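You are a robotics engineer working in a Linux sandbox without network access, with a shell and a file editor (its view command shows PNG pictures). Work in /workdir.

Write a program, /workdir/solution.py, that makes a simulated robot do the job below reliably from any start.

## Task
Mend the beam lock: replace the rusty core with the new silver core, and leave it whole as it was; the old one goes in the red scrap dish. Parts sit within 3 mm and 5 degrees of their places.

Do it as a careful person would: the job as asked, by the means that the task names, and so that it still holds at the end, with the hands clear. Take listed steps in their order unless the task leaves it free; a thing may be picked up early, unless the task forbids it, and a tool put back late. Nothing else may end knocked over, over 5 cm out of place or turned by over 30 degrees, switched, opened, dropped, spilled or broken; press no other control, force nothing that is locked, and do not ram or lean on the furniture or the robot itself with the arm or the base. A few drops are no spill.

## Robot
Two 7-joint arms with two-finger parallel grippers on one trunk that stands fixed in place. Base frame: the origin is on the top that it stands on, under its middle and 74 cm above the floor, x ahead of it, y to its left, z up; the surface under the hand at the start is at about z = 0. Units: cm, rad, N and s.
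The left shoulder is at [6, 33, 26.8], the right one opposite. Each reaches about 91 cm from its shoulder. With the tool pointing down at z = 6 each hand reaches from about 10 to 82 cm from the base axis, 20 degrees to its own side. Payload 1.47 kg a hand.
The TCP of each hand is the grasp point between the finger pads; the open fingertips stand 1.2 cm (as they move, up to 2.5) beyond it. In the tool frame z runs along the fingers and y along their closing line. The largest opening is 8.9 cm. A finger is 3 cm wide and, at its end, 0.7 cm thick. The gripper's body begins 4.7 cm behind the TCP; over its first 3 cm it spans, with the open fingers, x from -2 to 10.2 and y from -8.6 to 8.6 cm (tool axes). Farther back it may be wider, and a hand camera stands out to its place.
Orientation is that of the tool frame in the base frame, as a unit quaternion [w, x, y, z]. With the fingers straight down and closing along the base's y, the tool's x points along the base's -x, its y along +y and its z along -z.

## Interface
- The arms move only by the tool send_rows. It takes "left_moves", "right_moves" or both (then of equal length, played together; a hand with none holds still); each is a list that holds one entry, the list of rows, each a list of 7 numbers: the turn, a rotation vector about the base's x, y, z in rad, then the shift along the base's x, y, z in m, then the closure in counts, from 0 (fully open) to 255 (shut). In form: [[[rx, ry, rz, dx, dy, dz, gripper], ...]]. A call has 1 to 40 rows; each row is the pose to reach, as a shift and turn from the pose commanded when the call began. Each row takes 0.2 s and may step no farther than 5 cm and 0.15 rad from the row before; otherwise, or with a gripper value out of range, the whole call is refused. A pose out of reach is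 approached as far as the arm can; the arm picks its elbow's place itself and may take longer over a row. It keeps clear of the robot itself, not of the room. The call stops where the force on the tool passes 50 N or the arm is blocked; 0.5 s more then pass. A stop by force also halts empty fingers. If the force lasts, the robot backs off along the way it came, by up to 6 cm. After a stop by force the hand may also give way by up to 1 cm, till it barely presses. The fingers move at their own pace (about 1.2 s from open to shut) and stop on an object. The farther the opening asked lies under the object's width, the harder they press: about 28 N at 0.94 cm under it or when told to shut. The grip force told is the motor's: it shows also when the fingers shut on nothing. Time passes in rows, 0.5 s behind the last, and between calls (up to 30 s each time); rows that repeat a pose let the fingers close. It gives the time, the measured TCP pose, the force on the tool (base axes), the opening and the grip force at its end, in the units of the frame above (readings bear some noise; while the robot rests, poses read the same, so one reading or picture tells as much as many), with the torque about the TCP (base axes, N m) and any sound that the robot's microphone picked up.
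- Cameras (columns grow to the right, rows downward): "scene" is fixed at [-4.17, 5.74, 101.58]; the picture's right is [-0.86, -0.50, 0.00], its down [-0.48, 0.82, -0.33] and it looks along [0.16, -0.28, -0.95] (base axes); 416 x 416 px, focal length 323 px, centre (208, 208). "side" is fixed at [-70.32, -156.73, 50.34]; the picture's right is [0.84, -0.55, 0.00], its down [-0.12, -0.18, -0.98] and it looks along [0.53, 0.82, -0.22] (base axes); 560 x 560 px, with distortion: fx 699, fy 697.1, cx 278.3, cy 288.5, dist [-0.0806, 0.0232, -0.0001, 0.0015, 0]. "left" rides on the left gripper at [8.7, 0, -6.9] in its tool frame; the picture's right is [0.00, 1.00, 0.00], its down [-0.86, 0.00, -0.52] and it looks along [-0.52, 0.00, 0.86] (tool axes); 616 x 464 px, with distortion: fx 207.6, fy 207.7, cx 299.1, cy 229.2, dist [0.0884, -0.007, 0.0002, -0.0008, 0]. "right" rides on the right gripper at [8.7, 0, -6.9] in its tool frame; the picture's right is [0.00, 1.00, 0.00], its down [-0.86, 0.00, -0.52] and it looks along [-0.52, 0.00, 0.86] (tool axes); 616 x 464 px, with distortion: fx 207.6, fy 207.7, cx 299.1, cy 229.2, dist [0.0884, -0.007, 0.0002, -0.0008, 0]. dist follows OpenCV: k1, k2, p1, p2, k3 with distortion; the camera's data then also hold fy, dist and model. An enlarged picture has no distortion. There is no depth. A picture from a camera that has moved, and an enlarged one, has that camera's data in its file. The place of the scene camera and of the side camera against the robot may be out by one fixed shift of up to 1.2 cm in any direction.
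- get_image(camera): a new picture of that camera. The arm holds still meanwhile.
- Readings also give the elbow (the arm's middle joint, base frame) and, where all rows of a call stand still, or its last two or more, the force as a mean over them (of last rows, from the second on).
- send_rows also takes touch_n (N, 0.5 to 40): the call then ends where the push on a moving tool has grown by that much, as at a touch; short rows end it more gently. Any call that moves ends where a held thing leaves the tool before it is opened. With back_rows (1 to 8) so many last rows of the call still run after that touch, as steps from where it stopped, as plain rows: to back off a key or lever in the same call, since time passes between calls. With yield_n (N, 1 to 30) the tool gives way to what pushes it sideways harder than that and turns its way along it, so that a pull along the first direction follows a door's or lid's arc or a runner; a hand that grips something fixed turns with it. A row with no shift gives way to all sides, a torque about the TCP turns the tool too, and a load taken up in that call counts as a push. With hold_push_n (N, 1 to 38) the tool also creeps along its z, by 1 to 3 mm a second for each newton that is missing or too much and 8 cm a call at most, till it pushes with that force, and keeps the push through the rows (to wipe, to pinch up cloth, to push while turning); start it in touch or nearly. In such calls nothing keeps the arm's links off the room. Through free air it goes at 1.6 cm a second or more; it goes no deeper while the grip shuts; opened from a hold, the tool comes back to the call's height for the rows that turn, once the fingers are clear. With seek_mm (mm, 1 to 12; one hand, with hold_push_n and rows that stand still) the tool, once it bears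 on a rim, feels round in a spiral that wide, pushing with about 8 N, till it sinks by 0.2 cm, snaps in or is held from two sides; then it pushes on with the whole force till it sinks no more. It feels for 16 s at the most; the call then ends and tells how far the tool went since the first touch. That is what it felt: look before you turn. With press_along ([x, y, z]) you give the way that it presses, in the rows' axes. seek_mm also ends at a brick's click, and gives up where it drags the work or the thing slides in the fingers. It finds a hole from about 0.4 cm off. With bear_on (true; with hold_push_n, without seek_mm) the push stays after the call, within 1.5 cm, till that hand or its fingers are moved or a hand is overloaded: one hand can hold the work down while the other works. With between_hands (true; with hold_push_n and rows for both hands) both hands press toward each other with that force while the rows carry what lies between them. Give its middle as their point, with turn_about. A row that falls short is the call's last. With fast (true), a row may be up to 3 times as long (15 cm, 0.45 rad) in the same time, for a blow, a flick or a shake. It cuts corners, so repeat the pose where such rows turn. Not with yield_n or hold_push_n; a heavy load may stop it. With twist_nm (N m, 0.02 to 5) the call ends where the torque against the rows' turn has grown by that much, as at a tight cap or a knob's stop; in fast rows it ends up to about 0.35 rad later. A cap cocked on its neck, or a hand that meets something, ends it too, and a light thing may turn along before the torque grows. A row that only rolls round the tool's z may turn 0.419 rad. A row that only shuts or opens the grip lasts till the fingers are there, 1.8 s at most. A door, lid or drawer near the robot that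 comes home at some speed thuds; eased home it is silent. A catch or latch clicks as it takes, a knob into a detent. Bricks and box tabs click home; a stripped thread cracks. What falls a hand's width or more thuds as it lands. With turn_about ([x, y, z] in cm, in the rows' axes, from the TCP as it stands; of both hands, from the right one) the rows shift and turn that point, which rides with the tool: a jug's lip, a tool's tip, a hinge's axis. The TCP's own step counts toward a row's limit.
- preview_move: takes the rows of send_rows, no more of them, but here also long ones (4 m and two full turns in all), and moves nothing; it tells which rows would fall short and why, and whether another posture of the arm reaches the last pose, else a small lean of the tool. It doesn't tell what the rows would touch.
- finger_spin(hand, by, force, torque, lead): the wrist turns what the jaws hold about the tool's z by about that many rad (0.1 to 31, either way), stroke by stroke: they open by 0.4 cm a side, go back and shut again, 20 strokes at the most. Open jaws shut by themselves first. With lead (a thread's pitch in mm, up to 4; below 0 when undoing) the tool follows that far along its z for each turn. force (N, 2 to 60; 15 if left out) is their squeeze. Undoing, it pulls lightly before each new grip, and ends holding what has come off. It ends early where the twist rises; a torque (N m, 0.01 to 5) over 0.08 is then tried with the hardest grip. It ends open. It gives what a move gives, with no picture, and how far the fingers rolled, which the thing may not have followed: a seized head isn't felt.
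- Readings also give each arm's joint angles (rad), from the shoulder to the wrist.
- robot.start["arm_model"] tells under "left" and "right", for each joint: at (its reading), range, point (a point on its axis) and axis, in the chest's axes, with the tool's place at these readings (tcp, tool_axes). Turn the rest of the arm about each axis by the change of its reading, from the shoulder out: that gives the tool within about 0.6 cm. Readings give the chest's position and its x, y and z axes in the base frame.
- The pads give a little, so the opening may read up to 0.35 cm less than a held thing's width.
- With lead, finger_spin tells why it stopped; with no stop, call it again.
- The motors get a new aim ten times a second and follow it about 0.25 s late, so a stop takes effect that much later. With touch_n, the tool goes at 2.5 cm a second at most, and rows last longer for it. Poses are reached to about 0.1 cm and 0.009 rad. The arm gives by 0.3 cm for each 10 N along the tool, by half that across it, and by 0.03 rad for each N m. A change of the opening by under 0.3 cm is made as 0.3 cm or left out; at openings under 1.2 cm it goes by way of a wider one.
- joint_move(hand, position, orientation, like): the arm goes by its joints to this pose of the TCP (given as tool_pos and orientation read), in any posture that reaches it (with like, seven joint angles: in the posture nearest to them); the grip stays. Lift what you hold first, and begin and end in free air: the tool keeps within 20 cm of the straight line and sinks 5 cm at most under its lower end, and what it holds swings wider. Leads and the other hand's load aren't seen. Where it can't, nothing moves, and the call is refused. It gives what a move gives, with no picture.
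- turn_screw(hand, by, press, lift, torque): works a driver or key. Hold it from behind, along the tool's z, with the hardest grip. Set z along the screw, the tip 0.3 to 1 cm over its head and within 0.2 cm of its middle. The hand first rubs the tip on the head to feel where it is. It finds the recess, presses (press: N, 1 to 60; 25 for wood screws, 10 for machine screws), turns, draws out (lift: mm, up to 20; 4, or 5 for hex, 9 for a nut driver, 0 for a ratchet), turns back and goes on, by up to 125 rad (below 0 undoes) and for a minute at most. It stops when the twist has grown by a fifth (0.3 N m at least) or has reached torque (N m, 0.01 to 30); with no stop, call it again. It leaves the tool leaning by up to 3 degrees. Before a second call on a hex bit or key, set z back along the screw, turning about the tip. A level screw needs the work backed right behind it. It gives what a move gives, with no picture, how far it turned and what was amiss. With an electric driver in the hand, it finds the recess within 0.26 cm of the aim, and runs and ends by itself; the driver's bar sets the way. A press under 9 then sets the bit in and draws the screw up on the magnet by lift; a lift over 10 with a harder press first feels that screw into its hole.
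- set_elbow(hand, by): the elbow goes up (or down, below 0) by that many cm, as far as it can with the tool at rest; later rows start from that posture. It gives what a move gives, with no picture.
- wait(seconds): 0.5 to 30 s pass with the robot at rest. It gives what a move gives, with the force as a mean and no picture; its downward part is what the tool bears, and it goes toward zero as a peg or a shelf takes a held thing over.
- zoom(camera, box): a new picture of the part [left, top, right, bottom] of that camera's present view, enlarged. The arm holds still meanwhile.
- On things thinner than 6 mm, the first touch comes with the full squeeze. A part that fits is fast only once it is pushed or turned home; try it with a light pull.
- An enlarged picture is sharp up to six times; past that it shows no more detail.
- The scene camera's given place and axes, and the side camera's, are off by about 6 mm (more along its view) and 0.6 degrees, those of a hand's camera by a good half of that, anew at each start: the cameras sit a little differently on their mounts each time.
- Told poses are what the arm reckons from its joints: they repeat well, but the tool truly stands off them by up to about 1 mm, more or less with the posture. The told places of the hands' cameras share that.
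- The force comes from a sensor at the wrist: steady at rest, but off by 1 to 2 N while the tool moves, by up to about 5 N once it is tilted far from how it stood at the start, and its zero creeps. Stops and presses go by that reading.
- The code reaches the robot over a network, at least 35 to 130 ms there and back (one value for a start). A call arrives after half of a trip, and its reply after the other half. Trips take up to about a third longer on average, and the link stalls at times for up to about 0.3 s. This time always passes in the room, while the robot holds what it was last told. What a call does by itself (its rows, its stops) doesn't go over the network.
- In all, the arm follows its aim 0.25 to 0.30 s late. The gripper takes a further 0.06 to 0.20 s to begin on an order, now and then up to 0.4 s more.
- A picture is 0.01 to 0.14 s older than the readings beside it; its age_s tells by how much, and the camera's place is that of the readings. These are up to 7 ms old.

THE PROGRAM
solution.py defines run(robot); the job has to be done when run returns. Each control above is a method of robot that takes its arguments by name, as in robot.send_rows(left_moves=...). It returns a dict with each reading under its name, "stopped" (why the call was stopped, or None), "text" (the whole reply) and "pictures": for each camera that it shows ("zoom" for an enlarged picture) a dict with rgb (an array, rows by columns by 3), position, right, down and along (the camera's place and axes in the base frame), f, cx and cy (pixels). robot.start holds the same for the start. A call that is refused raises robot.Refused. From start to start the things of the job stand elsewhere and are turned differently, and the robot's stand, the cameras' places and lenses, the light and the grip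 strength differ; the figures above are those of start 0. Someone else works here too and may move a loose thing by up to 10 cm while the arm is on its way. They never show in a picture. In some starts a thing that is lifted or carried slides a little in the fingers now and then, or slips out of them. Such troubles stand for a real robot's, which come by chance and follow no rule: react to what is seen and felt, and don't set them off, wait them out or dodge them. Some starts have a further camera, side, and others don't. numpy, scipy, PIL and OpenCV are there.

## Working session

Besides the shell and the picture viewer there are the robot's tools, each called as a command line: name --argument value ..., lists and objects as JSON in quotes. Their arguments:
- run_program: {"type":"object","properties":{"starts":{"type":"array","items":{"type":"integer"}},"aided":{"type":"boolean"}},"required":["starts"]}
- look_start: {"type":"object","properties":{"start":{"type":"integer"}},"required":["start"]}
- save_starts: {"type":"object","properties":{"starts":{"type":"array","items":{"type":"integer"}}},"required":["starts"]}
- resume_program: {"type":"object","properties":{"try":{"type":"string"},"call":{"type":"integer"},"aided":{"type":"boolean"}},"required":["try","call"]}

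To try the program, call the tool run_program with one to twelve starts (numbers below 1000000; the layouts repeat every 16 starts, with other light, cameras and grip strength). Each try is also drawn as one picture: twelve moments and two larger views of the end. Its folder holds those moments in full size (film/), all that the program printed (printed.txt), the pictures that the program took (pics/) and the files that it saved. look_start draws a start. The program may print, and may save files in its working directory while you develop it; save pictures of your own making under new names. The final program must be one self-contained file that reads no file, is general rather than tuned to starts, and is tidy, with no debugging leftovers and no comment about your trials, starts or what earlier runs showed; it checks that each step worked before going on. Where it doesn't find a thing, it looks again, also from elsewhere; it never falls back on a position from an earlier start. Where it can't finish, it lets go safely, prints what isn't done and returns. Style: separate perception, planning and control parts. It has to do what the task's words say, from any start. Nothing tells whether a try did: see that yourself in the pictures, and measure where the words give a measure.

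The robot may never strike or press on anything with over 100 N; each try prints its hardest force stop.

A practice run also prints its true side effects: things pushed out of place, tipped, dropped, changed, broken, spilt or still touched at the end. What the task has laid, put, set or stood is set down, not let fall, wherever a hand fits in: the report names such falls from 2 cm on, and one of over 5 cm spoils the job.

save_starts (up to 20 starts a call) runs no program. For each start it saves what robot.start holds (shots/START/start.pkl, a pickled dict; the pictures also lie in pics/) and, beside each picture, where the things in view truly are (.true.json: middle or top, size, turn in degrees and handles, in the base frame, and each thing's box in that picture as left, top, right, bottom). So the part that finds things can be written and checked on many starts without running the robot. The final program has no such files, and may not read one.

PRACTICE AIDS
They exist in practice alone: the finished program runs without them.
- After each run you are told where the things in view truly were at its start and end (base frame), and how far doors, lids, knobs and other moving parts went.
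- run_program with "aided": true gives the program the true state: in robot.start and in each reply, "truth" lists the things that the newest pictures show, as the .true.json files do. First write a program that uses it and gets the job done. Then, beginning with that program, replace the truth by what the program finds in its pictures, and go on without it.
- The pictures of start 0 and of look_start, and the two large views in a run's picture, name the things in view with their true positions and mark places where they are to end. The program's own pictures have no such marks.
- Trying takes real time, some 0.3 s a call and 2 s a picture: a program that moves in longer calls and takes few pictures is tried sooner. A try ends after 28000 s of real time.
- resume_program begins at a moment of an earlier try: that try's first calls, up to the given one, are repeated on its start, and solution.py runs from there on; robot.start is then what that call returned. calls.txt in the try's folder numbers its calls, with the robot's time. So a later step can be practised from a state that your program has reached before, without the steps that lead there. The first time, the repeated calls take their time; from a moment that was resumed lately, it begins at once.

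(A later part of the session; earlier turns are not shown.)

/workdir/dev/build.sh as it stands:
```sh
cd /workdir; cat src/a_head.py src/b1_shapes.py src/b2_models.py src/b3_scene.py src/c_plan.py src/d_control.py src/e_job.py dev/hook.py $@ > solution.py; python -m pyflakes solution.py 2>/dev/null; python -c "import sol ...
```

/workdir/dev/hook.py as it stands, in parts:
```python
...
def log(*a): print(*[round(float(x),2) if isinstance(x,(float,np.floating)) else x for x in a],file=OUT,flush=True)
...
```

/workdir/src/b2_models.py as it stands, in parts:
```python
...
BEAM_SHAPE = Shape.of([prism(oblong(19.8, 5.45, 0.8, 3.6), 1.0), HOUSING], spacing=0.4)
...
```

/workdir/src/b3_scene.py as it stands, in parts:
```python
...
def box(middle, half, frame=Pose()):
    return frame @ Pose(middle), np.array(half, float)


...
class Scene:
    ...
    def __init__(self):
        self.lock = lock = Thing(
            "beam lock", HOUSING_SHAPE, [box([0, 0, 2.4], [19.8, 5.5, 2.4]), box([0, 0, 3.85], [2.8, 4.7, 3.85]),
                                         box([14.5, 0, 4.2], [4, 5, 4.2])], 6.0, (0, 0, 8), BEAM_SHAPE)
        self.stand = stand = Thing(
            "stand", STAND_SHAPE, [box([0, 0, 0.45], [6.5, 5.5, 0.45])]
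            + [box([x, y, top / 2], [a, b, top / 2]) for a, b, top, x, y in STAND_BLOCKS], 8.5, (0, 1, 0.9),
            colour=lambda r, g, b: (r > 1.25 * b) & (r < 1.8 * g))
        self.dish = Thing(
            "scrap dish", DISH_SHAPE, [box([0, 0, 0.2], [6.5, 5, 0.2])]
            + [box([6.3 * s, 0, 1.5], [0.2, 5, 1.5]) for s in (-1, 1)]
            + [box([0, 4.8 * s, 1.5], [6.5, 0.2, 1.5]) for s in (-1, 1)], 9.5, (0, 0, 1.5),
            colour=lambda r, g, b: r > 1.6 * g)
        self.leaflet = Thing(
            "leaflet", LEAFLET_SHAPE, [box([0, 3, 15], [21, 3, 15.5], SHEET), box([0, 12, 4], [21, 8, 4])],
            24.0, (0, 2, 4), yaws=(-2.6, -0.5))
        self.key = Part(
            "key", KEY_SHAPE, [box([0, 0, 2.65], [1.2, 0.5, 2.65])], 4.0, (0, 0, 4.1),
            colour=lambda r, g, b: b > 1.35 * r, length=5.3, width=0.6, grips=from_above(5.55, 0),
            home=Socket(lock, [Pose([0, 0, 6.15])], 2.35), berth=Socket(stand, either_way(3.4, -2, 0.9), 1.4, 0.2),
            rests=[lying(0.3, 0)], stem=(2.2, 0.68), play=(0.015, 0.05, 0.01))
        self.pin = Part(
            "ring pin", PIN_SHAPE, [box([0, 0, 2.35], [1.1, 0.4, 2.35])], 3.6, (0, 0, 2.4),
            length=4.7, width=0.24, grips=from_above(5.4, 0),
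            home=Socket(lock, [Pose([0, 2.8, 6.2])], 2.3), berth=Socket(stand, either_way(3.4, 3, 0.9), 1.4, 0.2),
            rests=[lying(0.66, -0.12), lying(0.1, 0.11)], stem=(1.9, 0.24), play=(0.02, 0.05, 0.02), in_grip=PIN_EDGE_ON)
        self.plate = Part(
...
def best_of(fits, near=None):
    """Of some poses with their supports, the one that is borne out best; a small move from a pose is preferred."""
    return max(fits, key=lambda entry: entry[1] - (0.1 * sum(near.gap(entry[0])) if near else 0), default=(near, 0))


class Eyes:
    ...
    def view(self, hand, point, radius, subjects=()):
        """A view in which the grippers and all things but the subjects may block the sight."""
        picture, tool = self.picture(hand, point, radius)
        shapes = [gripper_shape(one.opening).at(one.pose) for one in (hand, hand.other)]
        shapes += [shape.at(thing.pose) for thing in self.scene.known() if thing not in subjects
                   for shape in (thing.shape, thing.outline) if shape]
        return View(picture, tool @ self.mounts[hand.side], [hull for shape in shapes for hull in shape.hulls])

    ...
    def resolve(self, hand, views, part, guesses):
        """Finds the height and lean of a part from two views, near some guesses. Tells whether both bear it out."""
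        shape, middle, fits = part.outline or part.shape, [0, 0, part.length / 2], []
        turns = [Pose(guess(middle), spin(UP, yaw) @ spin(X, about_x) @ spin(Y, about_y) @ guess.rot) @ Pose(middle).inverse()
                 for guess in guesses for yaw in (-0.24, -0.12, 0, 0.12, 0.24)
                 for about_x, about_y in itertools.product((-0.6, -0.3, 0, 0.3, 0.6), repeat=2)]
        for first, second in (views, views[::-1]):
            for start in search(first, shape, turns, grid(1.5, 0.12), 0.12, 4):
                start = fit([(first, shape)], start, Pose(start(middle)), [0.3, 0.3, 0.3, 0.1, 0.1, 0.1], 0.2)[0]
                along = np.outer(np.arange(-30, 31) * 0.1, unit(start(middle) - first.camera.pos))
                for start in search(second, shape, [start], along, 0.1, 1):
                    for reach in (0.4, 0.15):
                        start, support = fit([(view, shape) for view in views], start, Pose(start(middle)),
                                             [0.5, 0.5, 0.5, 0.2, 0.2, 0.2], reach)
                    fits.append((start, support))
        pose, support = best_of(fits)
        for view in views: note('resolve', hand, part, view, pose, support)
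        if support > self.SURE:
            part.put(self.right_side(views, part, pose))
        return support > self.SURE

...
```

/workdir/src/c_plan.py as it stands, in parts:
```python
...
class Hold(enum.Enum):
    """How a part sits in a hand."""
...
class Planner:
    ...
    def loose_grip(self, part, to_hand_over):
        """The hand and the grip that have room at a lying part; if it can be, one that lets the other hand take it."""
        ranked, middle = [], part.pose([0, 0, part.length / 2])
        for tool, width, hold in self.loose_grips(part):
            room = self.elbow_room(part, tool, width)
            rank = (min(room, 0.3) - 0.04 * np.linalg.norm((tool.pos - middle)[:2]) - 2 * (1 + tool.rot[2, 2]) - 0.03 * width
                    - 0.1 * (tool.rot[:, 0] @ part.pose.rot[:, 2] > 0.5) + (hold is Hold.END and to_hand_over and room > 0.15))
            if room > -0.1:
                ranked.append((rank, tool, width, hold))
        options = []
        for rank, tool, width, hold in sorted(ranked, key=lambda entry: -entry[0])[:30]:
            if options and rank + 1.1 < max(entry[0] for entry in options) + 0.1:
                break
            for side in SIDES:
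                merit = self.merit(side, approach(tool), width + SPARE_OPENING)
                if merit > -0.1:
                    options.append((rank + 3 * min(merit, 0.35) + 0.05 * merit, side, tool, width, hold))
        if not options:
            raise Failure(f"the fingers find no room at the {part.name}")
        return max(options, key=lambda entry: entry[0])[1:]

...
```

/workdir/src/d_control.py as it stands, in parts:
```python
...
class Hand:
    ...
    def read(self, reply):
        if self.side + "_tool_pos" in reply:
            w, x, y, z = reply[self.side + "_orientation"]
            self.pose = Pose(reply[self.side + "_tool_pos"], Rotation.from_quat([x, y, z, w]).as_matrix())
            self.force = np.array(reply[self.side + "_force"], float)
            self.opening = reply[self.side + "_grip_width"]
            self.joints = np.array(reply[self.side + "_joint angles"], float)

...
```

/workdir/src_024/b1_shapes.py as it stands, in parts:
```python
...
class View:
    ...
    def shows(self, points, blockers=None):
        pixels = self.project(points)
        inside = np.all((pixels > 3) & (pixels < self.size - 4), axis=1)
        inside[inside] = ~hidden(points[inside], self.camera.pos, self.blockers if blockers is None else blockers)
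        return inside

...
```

```bash
cd /workdir; cat src/d_control.py; cat dev/hook.py; cat dev/drop.py
```

```text
# =============================================================================
# Control
# =============================================================================

class Lost(Failure):
    """The held part has left the fingers."""


class Struck(Failure):
    """A travelling arm has met something."""


class NoWay(Failure):
    """An arm can't get to a pose."""


class Rig:
    """The robot: passes calls on and keeps both hands' readings fresh."""

    def __init__(self, robot, planner):
        self.robot, self.planner = robot, planner
        self.hands = {side: Hand(self, side) for side in SIDES}
        self.sounds = ""

    @property
    def snapped(self):
        return "snap" in self.sounds

    def call(self, control, **arguments):
        reply = getattr(self.robot, control)(**arguments)
        for hand in self.hands.values():
            hand.read(reply)
        self.sounds += str(reply.get("heard") or "")
        return reply


class Hand:
    """One arm with its gripper."""

    def __init__(self, rig, side):
        self.rig, self.side = rig, side
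        self.arm = rig.planner.arms[side]
        self.read(rig.robot.start)
        self.aim = self.pose        # the pose last commanded
        self.closure = 255 * (1 - min(self.opening / FULL_OPENING, 1))
        self.part, self.hold = None, None       # what it holds, and how
        self.width, self.slant = None, DOWN     # the opening and the tool's axes as it took that
        self.stopped = None

    @property
    def other(self):
        return self.rig.hands[other_side(self.side)]

    def read(self, reply):
        if self.side + "_tool_pos" in reply:
            w, x, y, z = reply[self.side + "_orientation"]
            self.pose = Pose(reply[self.side + "_tool_pos"], Rotation.from_quat([x, y, z, w]).as_matrix())
            self.force = np.array(reply[self.side + "_force"], float)
            self.opening = reply[self.side + "_grip_width"]
            self.joints = np.array(reply[self.side + "_joint angles"], float)

    def check_hold(self, reply):
        if self.part and (self.opening < min(0.4 * self.width, self.width - 0.1)
                          or "left the tool" in str(reply["stopped"])):
            part, self.part = self.part, None
            if part.base is self:
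                part.lose()
                raise Lost(f"the {part.name} left the fingers")

    # ---- straight moves

    def rows(self, poses):
        return [[*map(float, np.r_[rotvec(pose.rot @ self.aim.rot.T), (pose.pos - self.aim.pos) / 100, self.closure])]
                for pose in poses]

    def play(self, poses, **options):
        """Goes through some poses, a row each. Tells whether it got to the last without a stop."""
        reply = self.rig.call("send_rows", **{self.side + "_moves": [self.rows(poses)]}, **options)
        arrived = not reply["stopped"] and not any("out of reach" in key for key in reply)
        self.aim, self.stopped = poses[-1] if arrived else self.pose, reply["stopped"]
        if not arrived and not options: log('   rows', reply["text"][:200])
        self.check_hold(reply)
        return arrived

    def move(self, pose, step=1.5, rest=0, **options):
        """Goes straight to a pose, in steps of a length, and rests there for some rows."""
        shift, turn = pose.pos - self.aim.pos, rotvec(pose.rot @ self.aim.rot.T)
        count = int(np.clip(np.ceil(max(np.linalg.norm(shift) / step, np.linalg.norm(turn) / 0.1)), 1, 37))
        return self.play([Pose(self.aim.pos + share * shift, spin(turn, share) @ self.aim.rot)
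                          for share in np.arange(1, count) / count] + [pose] * (1 + rest), **options)

    def slide(self, by, step=1.0, **options):
        return self.move(self.aim.shifted(by), step, **options)

    def settle(self, pose, within=0.07):
        """In free air: goes to a pose and corrects until the readings agree."""
        self.move(pose, rest=1)
        for _ in range(3):
            distance, angle = self.pose.gap(pose)
            if distance < within and angle < 0.012:
                break
            if distance > 0.25 or angle > 0.02:
                self.aim = self.pose
                self.move(pose, rest=1)
            else:
                self.move(self.aim.shifted(0.6 * (pose.pos - self.pose.pos)), rest=1)
        if self.pose.gap(pose)[0] > 0.4 or self.pose.gap(pose)[1] > 0.04:
            raise Failure(f"the {self.side} hand can't reach its pose")

    # ---- the fingers

    def set_opening(self, opening):
        closure = float(np.clip(255 * (1 - opening / FULL_OPENING), 0, 255))
        if closure != self.closure:
            self.closure = closure
            self.move(self.aim, rest=2)

    def grasp(self, part, hold, least, most):
        """Shuts on a part. Tells whether the fingers stopped at a width that it has."""
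        self.set_opening(0)
        if not least < self.opening < most:
            log('   grasp', self.opening, least, most)
            return False
        local = self.aim.inverse() @ part.pose
        if hold is not Hold.BODY:       # the pads bring the part's axis into their middle plane
            axis = local.rot[:, 2]
            squared = Rotation.from_rotvec(np.cross(axis, unit(axis * [1, 0, 1]))).as_matrix()
            local = Pose(local.pos * [1, 0, 1], squared @ local.rot)
        self.slant = self.aim.rot if self.aim.rot[2, 2] < -0.85 else DOWN
        part.put(local, self)
        self.part, self.hold, self.width = part, hold, self.opening
        return True

    def release(self, opening):
        if self.part and self.part.base is self:
            self.part.put(self.part.pose)
        self.part = None
        self.set_opening(opening)

    # ---- moves in contact

    def press(self, limit, zero, floor):
        """Pushes down in small steps, easing off side loads, until a snap, a force limit or a height."""
        load = self.force - zero
        for _ in range(45):
            if self.rig.snapped or self.pose.pos[2] < floor:
                break
            self.slide([0.02 * load[0], 0.02 * load[1], -0.1])
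            load = self.force - zero
            if load[2] > limit:
                break
        log('   press', load, self.pose.pos[2] - floor, self.rig.sounds)
        self.move(self.pose)

    def feel_down(self, floor):
        """Goes down gently until the tool bears on something. Tells whether it does above a height."""
        zero = self.force
        if self.slide((floor - self.aim.pos[2]) * UP, 0.1, touch_n=4):
            return False
        log('   touch', self.force - zero, self.pose.pos[2] - floor)
        self.press(5, zero, floor)
        return True

    # ---- long moves

    @property
    def load(self):
        """Balls that cover the held part, in the tool frame."""
        return [[*self.part.local(ball[:3]), ball[3]] for ball in self.part.balls] if self.part else []

    def travel(self, poses, later=(), beside_other=False):
        """Goes to the first pose, in a posture from which the others are in reach, and later ones if it can be."""
        planner = self.rig.planner
        if not beside_other:
            self.other.rest()
        other = (self.other.joints, self.other.opening)
        postures, worths = planner.choices(self.side, poses, later, self.opening, self.joints, other)

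        def serves(joints, best):
            worth = planner.worth(self.side, joints, poses, later, self.opening, other)[0]
            if worth <= max(best - (0.45 if self.part else 0.2), min(best - 0.1, 0.3)): log('   worth', worth, best)
            return worth > max(best - (0.45 if self.part else 0.2), min(best - 0.1, 0.3))

        if len(postures):
            ways = planner.glides(self.side, self.joints, self.aim, poses[0], self.opening, other, self.load)
            way, guess = next(((way, joints) for way, joints in itertools.islice(ways, 3) if serves(joints, worths[0])), (None, None))
            if way and self.glide(way) and not log('   glided', self.side, len(way), self.joints - guess[0]) and serves(self.joints[None], worths[0]) and self.can_reach(poses):
                return self.settle(poses[0], 0.2)
        tried = []
        if len(postures) and worths[0] < 0.65 and "no clear posture" in self.preview(poses):
            log('   no posture', worths[0])
            postures = []
        for joints, worth in zip(postures, worths):
            if len(tried) < 5 and all(np.abs(joints - old).max() > 0.5 for old in tried):
                tried.append(joints)
                log('   by joints', self.side, self.part and self.part.name, self.joints, joints, worth)
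                if self.go_by_joints(joints) and serves(self.joints[None], worth) and self.can_reach(poses):
                    return self.settle(poses[0], 0.2)
        raise NoWay(f"the {self.side} arm finds no way to {np.round(poses[-1].pos)}")

    def glide(self, way):
        """Takes the tool along a way. Tells whether the arm could follow it."""
        for k in range(0, len(way), 20):
            if not self.play(way[k:k + 20]):
                if self.stopped:
                    nearest = min(range(1, len(way)), key=lambda j: way[j].gap(self.pose)[0])
                    self.give_way(way[nearest].pos - way[nearest - 1].pos)
                return False
        return True

    def give_way(self, motion):
        """Backs off from something that stopped the arm, and keeps clear of that place from now on."""
        ahead, place = unit(motion - 1e-3 * UP), self.pose.pos
        self.rig.planner.room.fixed.append(box(place + 3 * ahead, [1, 1, 1]))
        self.slide(-5 * ahead, touch_n=10)
        raise Struck(f"the {self.side} arm met something at {np.round(place)}")

    def preview(self, poses):
        return self.rig.call("preview_move", **{self.side + "_moves": [self.rows(poses)]})["text"]

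    def can_reach(self, poses):
        text = self.preview(poses)
        if "every row is in reach" not in text: log('   preview', text[:300])
        return "every row is in reach" in text

    def rest(self):
        goal = np.r_[Planner.REST[:6], self.joints[6]]
        if np.abs(self.joints - goal).max() > 0.3 and not self.go_by_joints(goal):
            raise Failure(f"the {self.side} arm can't get out of the way")

    def go_by_joints(self, goal):
        """Takes the tool to where a posture has it; plans anew where the arm strays from the path."""
        for _ in range(4):
            way = self.rig.planner.path(self.side, self.joints, goal, self.opening,
                                        (self.other.joints, self.other.opening), self.load)
            if way is None:
                return False
            steps = [joints for a, b in zip(way, way[1:])
                     for joints in np.linspace(a, b, 2 + int(np.abs((b - a) * STEP_WEIGHTS).max()))[1:]]
            before = self.joints
            if all(self.step_by_joints(joints) for joints in steps) or np.abs(self.joints - before).max() < 0.05:
                break
        distance, angle = self.pose.gap(self.arm.tool(goal))
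        return distance < 1 and angle < 0.05

    def step_by_joints(self, joints):
        pose, before = self.arm.tool(joints), self.pose
        x, y, z, w = Rotation.from_matrix(pose.rot).as_quat().tolist()
        try:
            reply = self.rig.call("joint_move", hand=self.side, position=pose.pos.tolist(),
                                  orientation=[w, x, y, z], like=joints.tolist())
        except self.rig.robot.Refused as e:
            log('   refused', e, self.joints, joints)
            return False
        self.aim = self.pose if reply["stopped"] else pose
        if reply["stopped"] or np.abs(self.joints - joints).max() > 0.3: log('   jm', reply["stopped"], self.joints - joints)
        self.check_hold(reply)
        if reply["stopped"]:
            self.give_way(pose.pos - before.pos)
        return np.abs(self.joints - joints).max() < 0.5


STEP_WEIGHTS = np.array([1.25, 1.25, 1.25, 1.25, 1, 1, 0.6])


import pickle,time
np.set_printoptions(precision=2,suppress=True,linewidth=160)
OUT=open('log.txt','w')
def log(*a): print(*[round(float(x),2) if isinstance(x,(float,np.floating)) else x for x in a],file=OUT,flush=True)
LOG=[];TRUTH={};CALLS=[0]
NAMES={'beam lock':'carrier beam','stand':'core stand','scrap dish':'red scrap dish','leaflet':'beam lock leaflet','key':'blue key','ring pin':'ring pin','plate':'retaining plate','rusty core':'rusty core','new core':'new silver core'}
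def pp(p): return None if p is None else (p.pos,p.rot)
def note(tag,hand,thing,view,pose,support):
    t=TRUTH.get(NAMES[thing.name]); e=''
    if t and pose is not None:
        c=pose([0,0,thing.length/2]) if isinstance(thing,Part) else pose([0,9.65,0]) if thing.name=='leaflet' else pose.pos
        e=f"err {(c-t['centre'])[:3 if isinstance(thing,Part) else 2]} yaw {(np.degrees(pose.yaw)-t['yaw']+180)%360-180:.1f} tilt {np.degrees(np.arccos(min(1,pose.rot[2,2]))):.1f}/{t['tilt']}"
    log(f'   [{view.index}]',tag,hand.side[0],thing.name,support,e)
    LOG[view.index]['notes'].append(dict(tag=tag,name=thing.name,pose=pp(pose),support=support,fitted=[p.name for p in JOB[0].scene.things if p.base is thing is JOB[0].scene.lock]))
_view=Eyes.view
def view(s,hand,point,radius,subjects=()):
    v=_view(s,hand,point,radius,subjects); v.index=len(LOG); known=s.scene.known()
    LOG.append(dict(side=hand.side,png=cv2.imencode('.png',v.rgb)[1],f=v.focal,centre=v.centre,camera=pp(v.camera),point=np.array(point),radius=radius,subjects=[t.name for t in subjects],
      scene={t.name:(pp(t.local),t.base and (getattr(t.base,'name',None) or t.base.side)) for t in known},hands={h.side:(pp(h.pose),h.opening,h.joints) for h in (hand,hand.other)},truth=dict(TRUTH),notes=[],call=CALLS[0]))
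    return v
Eyes.view=view
JOB=[]
_init=Job.__init__
def init(s,robot): _init(s,robot); JOB.append(s)
Job.__init__=init
class Spy:
    def __init__(s,r): s._r=r; s.start=r.start; s.Refused=r.Refused
    def __getattr__(s,n):
        def f(**k):
            CALLS[0]+=1
            o=getattr(s._r,n)(**k)
            for t in o.get('truth') or []: TRUTH[t['name']]=t
            return o
        return f
_run=run
def run(robot):
    try: _run(Spy(robot))
    finally:
        pickle.dump(LOG,open('log.pkl','wb')); OUT.close()
        print(''.join(l for l in open('log.txt') if 'TROUBLE' in l)[:600],'cpu',round(time.process_time()))

# drops parts on purpose and looks for them; they are left where they lie
def steps(self):
    sc=self.scene; rng=np.random.default_rng(int(abs(self.rig.robot.start['pictures']['left']['f'])*1000)+int(self.rig.robot.start['pictures']['scene']['rgb'].sum()))
    def touch():
        hand=self.look_down(sc.lock.pose([-10,0,0]),15); hand.set_opening(0); self.check(hand,sc.lock)
        for y in (-5,-4,-3,-2,-1,0,1,2,3,4,5):
            tool=Pose(sc.lock.pose([-10,y,8.5]),spin(UP,sc.lock.pose.yaw)@DOWN); tool=min((tool,tool.turned(UP,np.pi)),key=lambda t:t.gap(hand.aim)[1])
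            hand.travel([tool]) if y==-5 else hand.move(tool); hand.move(tool.shifted(-4*UP),0.1,touch_n=3)
            log('  BEAM',y,hand.pose.pos[2]-fingertip(0)); hand.move(tool)
    def drop(part):
        def go():
            try:
                hand=self.fetch(part,[],False); src=hand.pose.pos
                dst=(sc.dish if part is sc.old_core else sc.lock if part is sc.new_core else sc.stand).pose.pos
                u=rng.choice([0,0,rng.random(),rng.random(),1]) if part is not sc.old_core else rng.random()*.6
                p=src+u*(dst-src)+rng.normal(0,1.2,3); p[2]=max(src[2],16)+rng.random()*3; p[0]=max(p[0],21)
                hand.travel([Pose(p,hand.aim.rot)])
                hand.part=None; part.lose(); hand.closure=150 if part is not sc.plate else 60
                hand.slide(np.r_[rng.normal(0,2,2),0],0.5); hand.slide(4*UP)
                log('DROP',part.name,p); self.recover(part)
                t=TRUTH[NAMES[part.name]]; log('RESULT',part.name,'base',part.base and part.base.name,'err',part.pose([0,0,part.length/2])-t['centre'],'tilt',np.degrees(np.arccos(part.pose.rot[2,2])),t['tilt'],'z',t['centre'][2])
            except Failure as e:
                t=TRUTH.get(NAMES[part.name]); log('RESULT',part.name,'FAIL',e,t)
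        return go
    return [('survey',self.survey)]+([('touch',touch)] if TOUCH else [])+[(p.name,drop(p)) for p in (sc.key,sc.pin,sc.plate,sc.old_core,sc.new_core)]
Job.steps=steps
TOUCH=True
```

```bash
cd /workdir; cat src/e_job.py
```

```text
# =============================================================================
# The job
# =============================================================================

class Job:
    ATTEMPTS = 7
    SURVEY_HEIGHT = 37.0
    SURVEY_PLACES = [(25, -12), (25, 12), (25, -42), (25, 42), (30, -27), (30, 27), (30, 0)]

    # Where to try for a hole, along the tool's x and y; along x the camera is less sure of the part's place.
    POKES = 0.14 * np.array([[0, 0], [0, 0], [1, 0], [-1, 0], [2, 0], [-2, 0], [0.5, 1], [-0.5, -1], [0.5, -1], [-0.5, 1],
                             [3, 0], [-3, 0], [1.5, 1], [-1.5, -1], [1.5, -1], [-1.5, 1], [0, 2], [0, -2]])

    def __init__(self, robot):
        self.scene = Scene()
        self.room = Room(self.scene)
        self.planner = Planner(robot.start, self.room)
        self.eyes = Eyes(robot, self.scene)
        self.rig = Rig(robot, self.planner)
        self.hands = self.rig.hands

    def steps(self):
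        scene = self.scene
        return [("find the lock, the stand, the dish and the new core", self.survey),
                ("take the key out", lambda: self.park(scene.key)),
                ("take the ring pin out", lambda: self.park(scene.pin)),
                ("take the plate off", lambda: self.park(scene.plate)),
                ("put the rusty core in the scrap dish", self.scrap),
                ("fit the new core", lambda: self.fit(scene.new_core)),
                ("fit the plate", lambda: self.fit(scene.plate)),
                ("fit the ring pin", lambda: self.fit(scene.pin)),
                ("fit the key", lambda: self.fit(scene.key)),
                ("take the hands away", self.withdraw)]

    def do(self):
        """Does the steps in their order. Gives the names of those that aren't done, and why."""
        steps = self.steps()
        for k, (name, step) in enumerate(steps):
            log(name)
            try:
                self.attempt(step)
            except (Failure, self.rig.robot.Refused) as trouble:
                self.give_up()
                return [name for name, _ in steps[k:]], trouble
        return [], None

    def give_up(self):
        """Sets down what the hands hold and takes them away, as far as that can be done."""
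        for step in [functools.partial(self.let_go, hand) for hand in self.hands.values()] + [self.withdraw]:
            with contextlib.suppress(Failure, self.rig.robot.Refused):
                self.attempt(step)

    def attempt(self, step):
        """Does a step. After a mishap it begins anew, from where things then are."""
        for left in reversed(range(self.ATTEMPTS)):
            try:
                return step()
            except Failure as trouble:
                log('  TROUBLE', trouble)
                if not left:
                    raise

    # ---- looking

    def survey(self):
        scene = self.scene
        for hand in self.hands.values():
            self.room.widen(hand.arm.balls(hand.joints, hand.opening)[0], 5)
            if hand.pose.pos[2] < self.SURVEY_HEIGHT:
                hand.slide((self.SURVEY_HEIGHT - hand.pose.pos[2]) * UP, 3)
        fixtures = [scene.lock, scene.leaflet, scene.stand, scene.dish]
        for k, (x, y) in enumerate(self.SURVEY_PLACES):
            missing = [thing for thing in fixtures if thing.pose is None]
            hand = self.hands["left" if y > 0 else "right"]
            if k < 2 or (missing and y + 15 < self.room.high[1]):
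                hand.travel([Pose([x, y, self.SURVEY_HEIGHT], DOWN)])
                if k < 2:
                    self.calibrate(hand)
                for thing in missing:
                    if self.eyes.discover(hand, thing, np.array([x, y, 0]), 28) and thing is scene.lock:
                        self.room.widen(thing.pose.pos, 60)
        for thing in fixtures:
            if thing.pose is None:
                raise Failure(f"the {thing.name} isn't seen")
        self.find(scene.new_core, scene.stand.pose.pos)

    def calibrate(self, hand):
        """Shows a camera its own fingers, against another background if the first won't do."""
        level = hand.aim
        for lean in (0, 0.35):
            hand.move(level.turned(Y, lean))
            sights = []
            for opening in (7.5, 4.5, 1.5):
                hand.set_opening(opening)
                sights += self.eyes.finger_sights(hand)
            hand.set_opening(7.5)
            hand.move(level)
            if self.eyes.calibrate(hand.side, sights):
                return
        raise Failure(f"the {hand.side} camera doesn't make out its fingers")

    def look_down(self, point, height):
        """Takes a camera over a point; one on a hand that holds something is used as it is. Gives that hand."""
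        hand, tool = self.planner.lookout(point, height, [hand for hand in self.hands.values() if hand.part]
                                          or self.hands.values())
        if not hand.part:
            hand.set_opening(7.5)
        hand.travel([tool])
        return hand

    def find(self, thing, near):
        """Looks for a thing around a point, then all over the table."""
        middle = self.scene.lock.pose.pos[1]
        elsewhere = sorted((np.array([x, middle + aside, 0]) for x in (22, 42) for aside in (0, -24, 24, -46, 46)),
                           key=lambda point: np.linalg.norm(point - near))
        for point, height, radius in [(near, 26, 12), (near, 35, 17)] + [(point, 35, 17) for point in elsewhere]:
            if self.sight(self.look_down(point, height), thing, point, radius):
                return
        raise Failure(f"the {thing.name} isn't seen")

    def sight(self, hand, thing, point, radius):
        """Looks for a thing within a radius of a point, and from near at what may be it. Tells whether it is there."""
        if not isinstance(thing, Part):
            return self.eyes.discover(hand, thing, point * [1, 1, 0], radius)
        suspects = self.eyes.suspects(hand, thing, point * [1, 1, 0], radius)
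        if suspects and suspects[0][1] > Eyes.CERTAIN and self.eyes.on_table(thing, suspects[0][0]):
            thing.put(suspects[0][0])
            return True
        for _ in range(2):
            if not suspects or suspects[0][1] < Eyes.LIKELY:
                break
            spot = suspects[0][0](thing.spot)
            here = [pose for pose, _ in suspects if np.linalg.norm((pose(thing.spot) - spot)[:2]) < 3]
            if self.examine(thing, here[:3]):
                return True
            suspects = [entry for entry in suspects if entry[0] not in here]
        return False

    def examine(self, part, guesses):
        """Looks from two sides at a place where a part may lie. Tells whether it does."""
        middle = guesses[0]([0, 0, part.length / 2])
        hand = self.look_down(middle, max(middle[2] + 13, 17))
        views = [self.eyes.view(hand, middle, 1.5 * part.size, [part])]
        hand.travel([max((hand.aim.turned(UP, turn) for turn in (-1.5, 1.5)), key=lambda tool: self.planner.ease(hand, [tool]))])
        views.append(self.eyes.view(hand, middle, 1.5 * part.size, [part]))
        return self.eyes.resolve(hand, views, part, guesses)

    def recover(self, part):
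        """Finds a part that has gone missing: in a socket near where it last was, or lying about."""
        for socket in (part.home, part.berth):
            if socket and np.linalg.norm((socket.base.pose(socket.seats[0].pos) - part.trace)[:2]) < 2:
                hand = self.look_down(part.trace, 19)
                self.check(hand, socket.base)
                if self.eyes.measure_seat(hand, part, socket, socket.seats[0]):
                    return
        self.find(part, part.trace)

    def check(self, hand, thing, at=None):
        """Measures a thing from near. If it isn't there, finds it and has the step begin anew."""
        if not self.eyes.locate(hand, thing, at):
            if isinstance(thing, Part):
                thing.lose()
            else:
                self.find(thing, thing.pose.pos)
            raise Failure(f"the {thing.name} is not where it was")

    # ---- the steps

    def park(self, part):
        """Takes a part off the lock and puts it in its hole in the stand, or on the table."""
        if part.pose is None:
            self.recover(part)
        if part.base is self.scene.stand or (part.base is None and part.pose.pos[2] < 2):
            return
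        socket = part.berth
        hand = self.fetch(part, [socket.base.pose @ seat for seat in socket.seats] if socket else [], False)
        if socket and hand.hold is Hold.HEAD:
            with contextlib.suppress(NoWay):
                return self.insert(hand, socket)
        self.let_go(hand)

    def scrap(self):
        part, dish = self.scene.old_core, self.scene.dish

        def in_dish():
            return np.all(np.abs(dish.pose.local(part.pose(part.spot))) < [6.3, 4.8, 3.5])

        if part.pose is None:
            self.recover(part)
        if part.base is None and in_dish():
            return
        places = [Pose([x, y, 0.4], spin(UP, yaw)) for x, y in ((0, 0), (-2, -1), (2, 1), (2, -1), (-2, 1))
                  for yaw in np.arange(4) * np.pi / 2]
        hand = self.fetch(part, [dish.pose @ place for place in places[:4]], False)
        tool = max((Pose(place.pos + 5 * UP, place.rot @ hand.slant) for place in places),
                   key=lambda tool: self.planner.ease(hand, approach(dish.pose @ tool)) - 0.1 * np.linalg.norm(tool.pos[:2]))
        hand.travel(approach(dish.pose @ tool, 8))
        self.check(hand, dish)
        self.set_down(hand, dish.pose @ tool, 0.4)
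        self.check(self.look_down(dish.pose.pos, 19), dish)
        if not in_dish():
            raise Failure(f"the {part.name} lies beside the dish")

    def fit(self, part):
        socket = part.home
        hand = self.fetch(part, [socket.base.pose @ seat for seat in socket.seats], True)
        self.insert(hand, socket)

    def withdraw(self):
        for hand in self.hands.values():
            hand.rest()

    def let_go(self, hand):
        if hand.part:
            self.lay_aside(hand)

    # ---- taking

    def fetch(self, part, targets, by_its_head):
        """Gets a part into a hand; where it can't be taken as it is needed, lays it elsewhere first. Gives that hand."""
        for _ in range(4):
            if part.pose is None:
                self.recover(part)
            if part.base not in self.hands.values():
                grip = part.upright and self.planner.top_grip(part, targets)
                if grip:
                    self.take(part, *grip)
                elif part.base:
                    raise Failure(f"no hand reaches the {part.name}")
                else:
                    self.pick_up(part, by_its_head)
            if by_its_head and part.base.hold is Hold.END:
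                self.hand_over(part)
            if part.base.hold is Hold.HEAD or not by_its_head:
                return part.base
            self.lay_aside(part.base)
        raise Failure(f"the {part.name} can't be taken by its head")

    def take(self, part, side, grip, later):
        """Takes an upright part from above, and draws it straight up."""
        hand, base = self.hands[side], part.base
        hand.set_opening(part.width + (1.5 if base else SPARE_OPENING))
        hand.travel(approach(plumb(part.pose @ grip, part.pose(part.length * UP))), later)
        if base is self.scene.stand:
            self.check(hand, base, part.local(2 * UP))
            self.confirm(hand, part, part.berth)
        else:
            self.check(hand, base or part)
        self.close_on(hand, part, plumb(part.pose @ grip, part.pose(0.8 * part.length * UP)), part.width, Hold.HEAD)
        self.rig.sounds = ""
        zero = hand.force
        hand.slide(1.2 * UP, 0.15)
        log('  pulled', part.name, hand.side, hand.force - zero, self.rig.sounds)
        hand.slide((HOVER - 1.2) * UP)
        if base is self.scene.stand:
            self.eyes.measure_hold(hand, sure_of_height=True)

    def pick_up(self, part, to_hand_over):
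        """Takes a part that lies about."""
        side, tool, width, hold = self.planner.loose_grip(part, to_hand_over)
        hand, before = self.hands[side], part.pose
        hand.set_opening(width + SPARE_OPENING)
        hand.travel(approach(tool))
        self.check(hand, part)
        turn = rotvec(part.pose.rot @ before.rot.T)[2]
        log('  pick', side, part.pose.local(tool.pos), tool.rot[2, 2], width, hold)
        self.close_on(hand, part, Pose(part.pose(before.local(tool.pos)), spin(UP, turn) @ tool.rot), width, hold)
        hand.slide(HOVER * UP)

    def close_on(self, hand, part, tool, width, hold):
        opening, slack = hand.opening, 0.06 + width * (0.35 if hold is Hold.BODY else 0.14)
        hand.settle(tool.shifted(3 * UP))
        hand.move(tool, 0.4, touch_n=5)
        log('   closing', hand.pose.pos - tool.pos, hand.stopped)
        if hand.stopped and hand.pose.pos[2] < tool.pos[2] + 0.3:       # the fingertips are on the ground
            hand.move(hand.pose.shifted(0.08 * UP))
        if hand.stopped or not hand.grasp(part, hold, width - slack, width + slack):
            hand.set_opening(opening)
            hand.move(tool.shifted(HOVER * UP))
            raise Failure(f"the fingers missed the {part.name}")

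    def hand_over(self, part):
        """The hand that holds a part by its end holds it out, and the other takes it by its head."""
        giver = part.base
        taker, opening = giver.other, part.width + 1.3
        giver.travel([self.planner.offer(giver)])
        taker.set_opening(opening)
        tool = self.planner.head_grip(part, giver.pose)
        taker.travel([tool @ Pose([0, 0, -5]), tool], beside_other=True)
        if not self.eyes.measure_offer(taker, part):
            raise Failure(f"the {part.name} isn't seen in the {giver.side} hand")
        tool = self.planner.head_grip(part, giver.pose, tool)
        taker.settle(tool @ Pose([0, 0, -2.5]))
        if not (taker.move(tool, 0.3, touch_n=6) and taker.grasp(part, Hold.HEAD, part.width - 0.15, part.width + 0.15)):
            taker.set_opening(opening)
            taker.move(tool @ Pose([0, 0, -5]))
            raise Failure(f"the {taker.side} hand missed the {part.name}")
        log('  both', giver.force, taker.force)
        giver.release(giver.width + 1.5)
        giver.move(giver.aim @ Pose([0, 0, -7]))
        taker.move(taker.aim @ Pose([0, 0, -2]))
        self.eyes.measure_hold(taker, sure_of_height=True)

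    # ---- putting

    def lay_aside(self, hand):
        """Sets the held part down on a bare spot of the table."""
        part = hand.part
        tool = self.planner.bare_spot(hand, part.size)
        hand.travel(approach(tool, 9))
        patch = plumb(tool, (tool @ part.local)([0, 0, part.length / 2])).shifted(-tool.pos[2] * UP)
        if not self.eyes.is_bare(hand, patch, [0.8 * part.size, 3.2]):
            self.room.fixed.append(box(patch.pos, [2, 2, 2]))
            raise Failure("the spot on the table is taken")
        self.set_down(hand, tool, 0)

    def set_down(self, hand, tool, ground):
        """Lowers the held part at a pose of the tool until it touches the ground, lets go and sees where it lies."""
        part = hand.part
        tips = [[x, 0, fingertip(hand.opening)] for x in (-1.3, 1.3)]
        lowest = tool(np.vstack([part.local(part.shape.points), tips]))[:, 2].min()
        tool = tool.shifted((ground - lowest) * UP)
        if hand.move(tool.shifted(1.8 * UP), 0.5, touch_n=5):
            hand.move(tool.shifted(-1.0 * UP), 0.1, touch_n=4)
        log('  set down', part.name, hand.pose.pos - tool.pos)
        if hand.pose.pos[2] > tool.pos[2] + 1.6:
            hand.move(tool.shifted(HOVER * UP))
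            raise Failure(f"something is in the way of the {part.name}")
        hand.move(hand.pose.shifted(0.03 * UP))
        hand.release(hand.width + 1.2)
        hand.slide((HOVER + 3) * UP)
        hand.set_opening(7.5)
        part.lose()
        if not self.sight(hand, part, part.trace, 5):
            raise Failure(f"the {part.name} isn't seen where it was set down")

    def insert(self, hand, socket):
        """Puts the held part into a socket, and sees that it sits there."""
        part, base = hand.part, socket.base
        seat = max(socket.seats, key=lambda seat: self.planner.ease(hand, approach(base.pose @ seat @ part.local.inverse())))
        hand.travel(approach(base.pose @ seat @ part.local.inverse(), socket.depth + 4.5))
        self.check(hand, base, seat(socket.depth * UP))
        self.eyes.measure_hold(hand, sure_of_height=False)
        zero, self.rig.sounds = hand.force, ""
        floor = self.enter(hand, base.pose @ seat, socket.depth).pos[2] - 0.7
        snaps = socket is part.home
        if snaps:
            hand.press(18, zero, floor)
        if part.round and not self.rig.snapped:
            self.find_keyway(hand, zero, floor)
        hand.release(part.width + 1.3)
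        part.put(seat, base)
        hand.aim = hand.pose
        hand.slide(3.4 * UP)
        if snaps and not self.rig.snapped:
            self.press_home(hand, part)
        hand.move(plumb(hand.aim, hand.aim.pos).shifted(3 * UP))
        hand.set_opening(part.width + 2)
        self.check(hand, base, seat(socket.depth * UP))
        self.confirm(hand, part, socket)
        if snaps:
            distance, angle = seat.gap(part.local)
            log('  seated', distance, angle, self.rig.sounds)
            if not self.rig.snapped or distance > 0.4 or angle > 0.15:
                raise Failure(f"the {part.name} isn't home")
            part.put(seat, base)

    def confirm(self, hand, part, socket):
        seat = min(socket.seats, key=lambda seat: seat.gap(part.local)[1])
        if not self.eyes.measure_seat(hand, part, socket, seat):
            part.lose()
            raise Failure(f"the {part.name} isn't in the {socket.base.name}")

    def enter(self, hand, seat, depth):
        """Lowers the held part into a hole, trying around it if it meets the rim. Gives the tool's pose at the seat."""
        part = hand.part
        for k, poke in enumerate(self.POKES):
            tool = seat @ part.local.inverse() @ Pose([*poke, 0])
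            hand.settle(tool.shifted((depth + (0.5 if k else 1.0)) * UP), 0.05)
            touched = hand.feel_down(tool.pos[2] - 0.8)
            short = hand.pose.pos[2] - tool.pos[2]
            log('  insert', part.name, poke, short, self.rig.sounds)
            if touched and short < depth / 2:
                return tool
            hand.slide((depth + 0.8 - min(short, depth)) * UP, 0.3)
            if not touched:
                break
            if k == 0:      # it stood on the rim, which tells how far it sticks out of the fingers
                part.local = part.local.shifted(np.clip(short - depth, -0.25, 1) * UP)
                hand.slide(3 * UP)
                self.eyes.measure_hold(hand, sure_of_height=True)
        hand.slide(4 * UP)
        raise Failure(f"the {part.name} doesn't find its hole")

    def find_keyway(self, hand, zero, floor):
        """Turns a core to and fro under a light push until its lugs catch in their slots, then pushes again."""
        first, axis = hand.pose.shifted(-0.15 * UP), Pose(hand.part.pose.pos)
        for angles in (np.arange(0, 0.2, 0.02), np.arange(0.18, -0.2, -0.02), np.arange(-0.18, 0.01, 0.02)):
            if not hand.play([nudged(first, axis, [0, 0, 0, 0, 0, angle]) for angle in angles], twist_nm=0.1):
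                hand.move(nudged(hand.aim, axis, [0, 0, 0, 0, 0, 2 * (angles[0] - angles[1])]))
                break
        log('   twisted', rotvec(hand.pose.rot @ first.rot.T), hand.pose.pos - first.pos)
        hand.press(18, zero, floor)

    def press_home(self, hand, part):
        """Presses on top of a part with the fingertips; on the plate, to either side of the core."""
        opening = 1.9 if part is self.scene.plate else 0
        top = part.pose((part.length + fingertip(opening)) * UP)
        top = plumb(Pose(top, hand.aim.rot), top)
        hand.set_opening(opening)
        hand.settle(top.shifted(1.5 * UP))
        zero = hand.force
        if hand.feel_down(top.pos[2] - 0.6):
            hand.press(38, zero, top.pos[2] - 0.6)
        hand.move(top.shifted(3 * UP))


def run(robot):
    undone, trouble = Job(robot).do()
    if undone:
        print(f"Stopped because {trouble}. Not done: {'; '.join(undone)}.")
    else:
        print("The new core is in the lock, the lock is whole again, and the rusty core is in the scrap dish.")
```

```bash
cd /workdir; python - <<'E'
import re
def sub(f,a,b,n=1):
    s=open(f).read(); assert s.count(a)>=1,(f,a); open(f,'w').write(s.replace(a,b) if n==0 else s.replace(a,b,n))
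f='src/b3_scene.py'
sub(f,"b > 1.35 * r","b > 1.26 * g")
sub(f,"""[box([0, 0, 2.4], [19.8, 5.5, 2.4]), box([0, 0, 3.85], [2.8, 4.7, 3.85]),
                                         box([14.5, 0, 4.2], [4, 5, 4.2])], 6.0, (0, 0, 8), BEAM_SHAPE)""",
"""[box([0, 0, 2.3], [19.8, 5.5, 2.3]), box([0, 0, 2.48], [19.8, 3.5, 2.48]),
                                         box([0, 0, 3.85], [2.8, 4.7, 3.85]), box([14.5, 0, 4.2], [4, 5, 4.2])],
            6.0, (0, 0, 8), BEAM_SHAPE)""")
sub(f,"""                    fits.append((start, support))
        pose, support = best_of(fits)""","""                    points = start(shape.points[::5])
                    if points[:, 2].min() > -0.4:
                        fits.append((start, support * min(1, np.mean([view.shows(points) for view in views]) / 0.7)))
        pose, support = best_of(fits)""")
f='src/c_plan.py'
sub(f,"+ (hold is Hold.END and to_hand_over and room > 0.15))","+ (hold is Hold.END and room > 0.15) * (1 if to_hand_over else 0.4))")
f='src/d_control.py'
sub(f,"""        if not arrived and not options: log('   rows', reply["text"][:200])\n""","""        if not arrived and not options: log('   rows', reply["stopped"], [k for k in reply if 'reach' in k])\n""")
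f='dev/hook.py'
sub(f,"""            for t in o.get('truth') or []""","""            if o.get('stopped') and 'touch' not in str(o['stopped']): log('   STOP',CALLS[0],n,o['stopped'])
            for t in o.get('truth') or []""")
E
grep -n "stopped" runs/024_start176/calls.txt | head -5; ls runs/026*; grep -n -i "force\|stop" runs/026_start194/printed.txt | head; tail -30 runs/026_start194/log.txt | cut -c1-200
```

```text
runs/026_start194:
calls.txt
film
film.png
log.pkl
log.txt
pics
printed.txt
solution.py

runs/026_start197:
calls.txt
film
film.png
log.pkl
log.txt
pics
printed.txt
solution.py
   glided left 15 [ 0.01 -0.01 -0.02  0.    0.01 -0.01 -0.01]
   [29] locate l beam lock 0.8 err [ 0.05 -0.05] yaw -0.4 tilt 0.0/0
   closing [-0.01  0.06 -0.02] None
  pulled rusty core left [ 0.1  1.2 -0.4] pop
   glided left 5 [ 0.   -0.01 -0.01  0.01  0.01 -0.01 -0.  ]
DROP rusty core [ 21.52 -27.72  18.29]
   glided left 16 [-0.01 -0.    0.01  0.01 -0.   -0.    0.  ]
   [31] discover 0.64  l rusty core 0.35 err [ 0.59  0.72 -1.03] yaw -119.8 tilt 80.7/1
   [31] discover 0.64  l rusty core 0.37 err [ 0.53  1.75 -1.07] yaw 61.3 tilt 78.4/1
   [31] discover 0.63  l rusty core 0.36 err [ 0.17  1.59 -1.06] yaw 80.7 tilt 78.5/1
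   [31] discover 0.95  l rusty core 0.78 err [ 0.04 -0.05 -0.02] yaw 75.7 tilt 1.0/1
   glided left 5 [ 0.   -0.01 -0.01  0.01  0.01 -0.01  0.  ]
   glided left 13 [-0.   -0.    0.    0.01  0.   -0.    0.  ]
   [32] resolve l rusty core 0.75 err [ 0.03 -0.02 -0.11] yaw 82.0 tilt 1.2/1
   [33] resolve l rusty core 0.75 err [ 0.03 -0.02 -0.11] yaw 82.0 tilt 1.2/1
RESULT rusty core base None err [ 0.03 -0.02 -0.11] tilt 1.16 1 z 6.7
new core
   by joints right None [ 2.29  0.39 -2.33  1.75  0.05  1.55 -0.99] [ 1.44  0.34 -0.14  2.04  0.07  0.77 -0.74] 0.84
   [34] locate r new core 0.71 err [-0.09  0.06  0.12] yaw 1.8 tilt 81.5/81
  pick right [-0.06  1.82  1.25] -1.0 1.9 Hold.BODY
   closing [ 0.01 -0.03  0.  ] None
   rows t: 379.8
left_tool_pos: [47.15, 30.44, 42.81]
left_orientation: [-0.055, 0.739, 0.662, 0.115]
left_force: [0.0, -0.1, -0.4]
left_moment: [0.02, 0.04, 0.0]
left_grip_width: 7.49
left_grip_force: 0.1
le
RESULT new core FAIL the new core left the fingers {'name': 'new silver core', 'centre': [20.5, 19.5, 0.9], 'size': [1.9, 1.9, 3.2], 'yaw': -9.0, 'tilt': 81, 'foot_top_z': [-0.6, 2.3]}
```

```bash
cd /workdir; tail -14 runs/026_start194/calls.txt | cut -c1-260; cat runs/026_start194/printed.txt | tail; grep -n "rows" runs/026_start194/log.txt | head
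```

```text
244 360.8 s joint_move
245 362.6 s joint_move
246 364.2 s joint_move
247 366.7 s joint_move
248 367.8 s joint_move
249 369.5 s joint_move
250 371.1 s joint_move
251 371.1 s preview_move
252 372.2 s send_rows
253 372.3 s zoom
254 373.8 s send_rows
255 376.1 s send_rows
256 377.9 s send_rows
257 379.8 s send_rows
The new core is in the lock, the lock is whole again, and the rusty core is in the scrap dish.
 cpu 54
125:   rows t: 379.8
```

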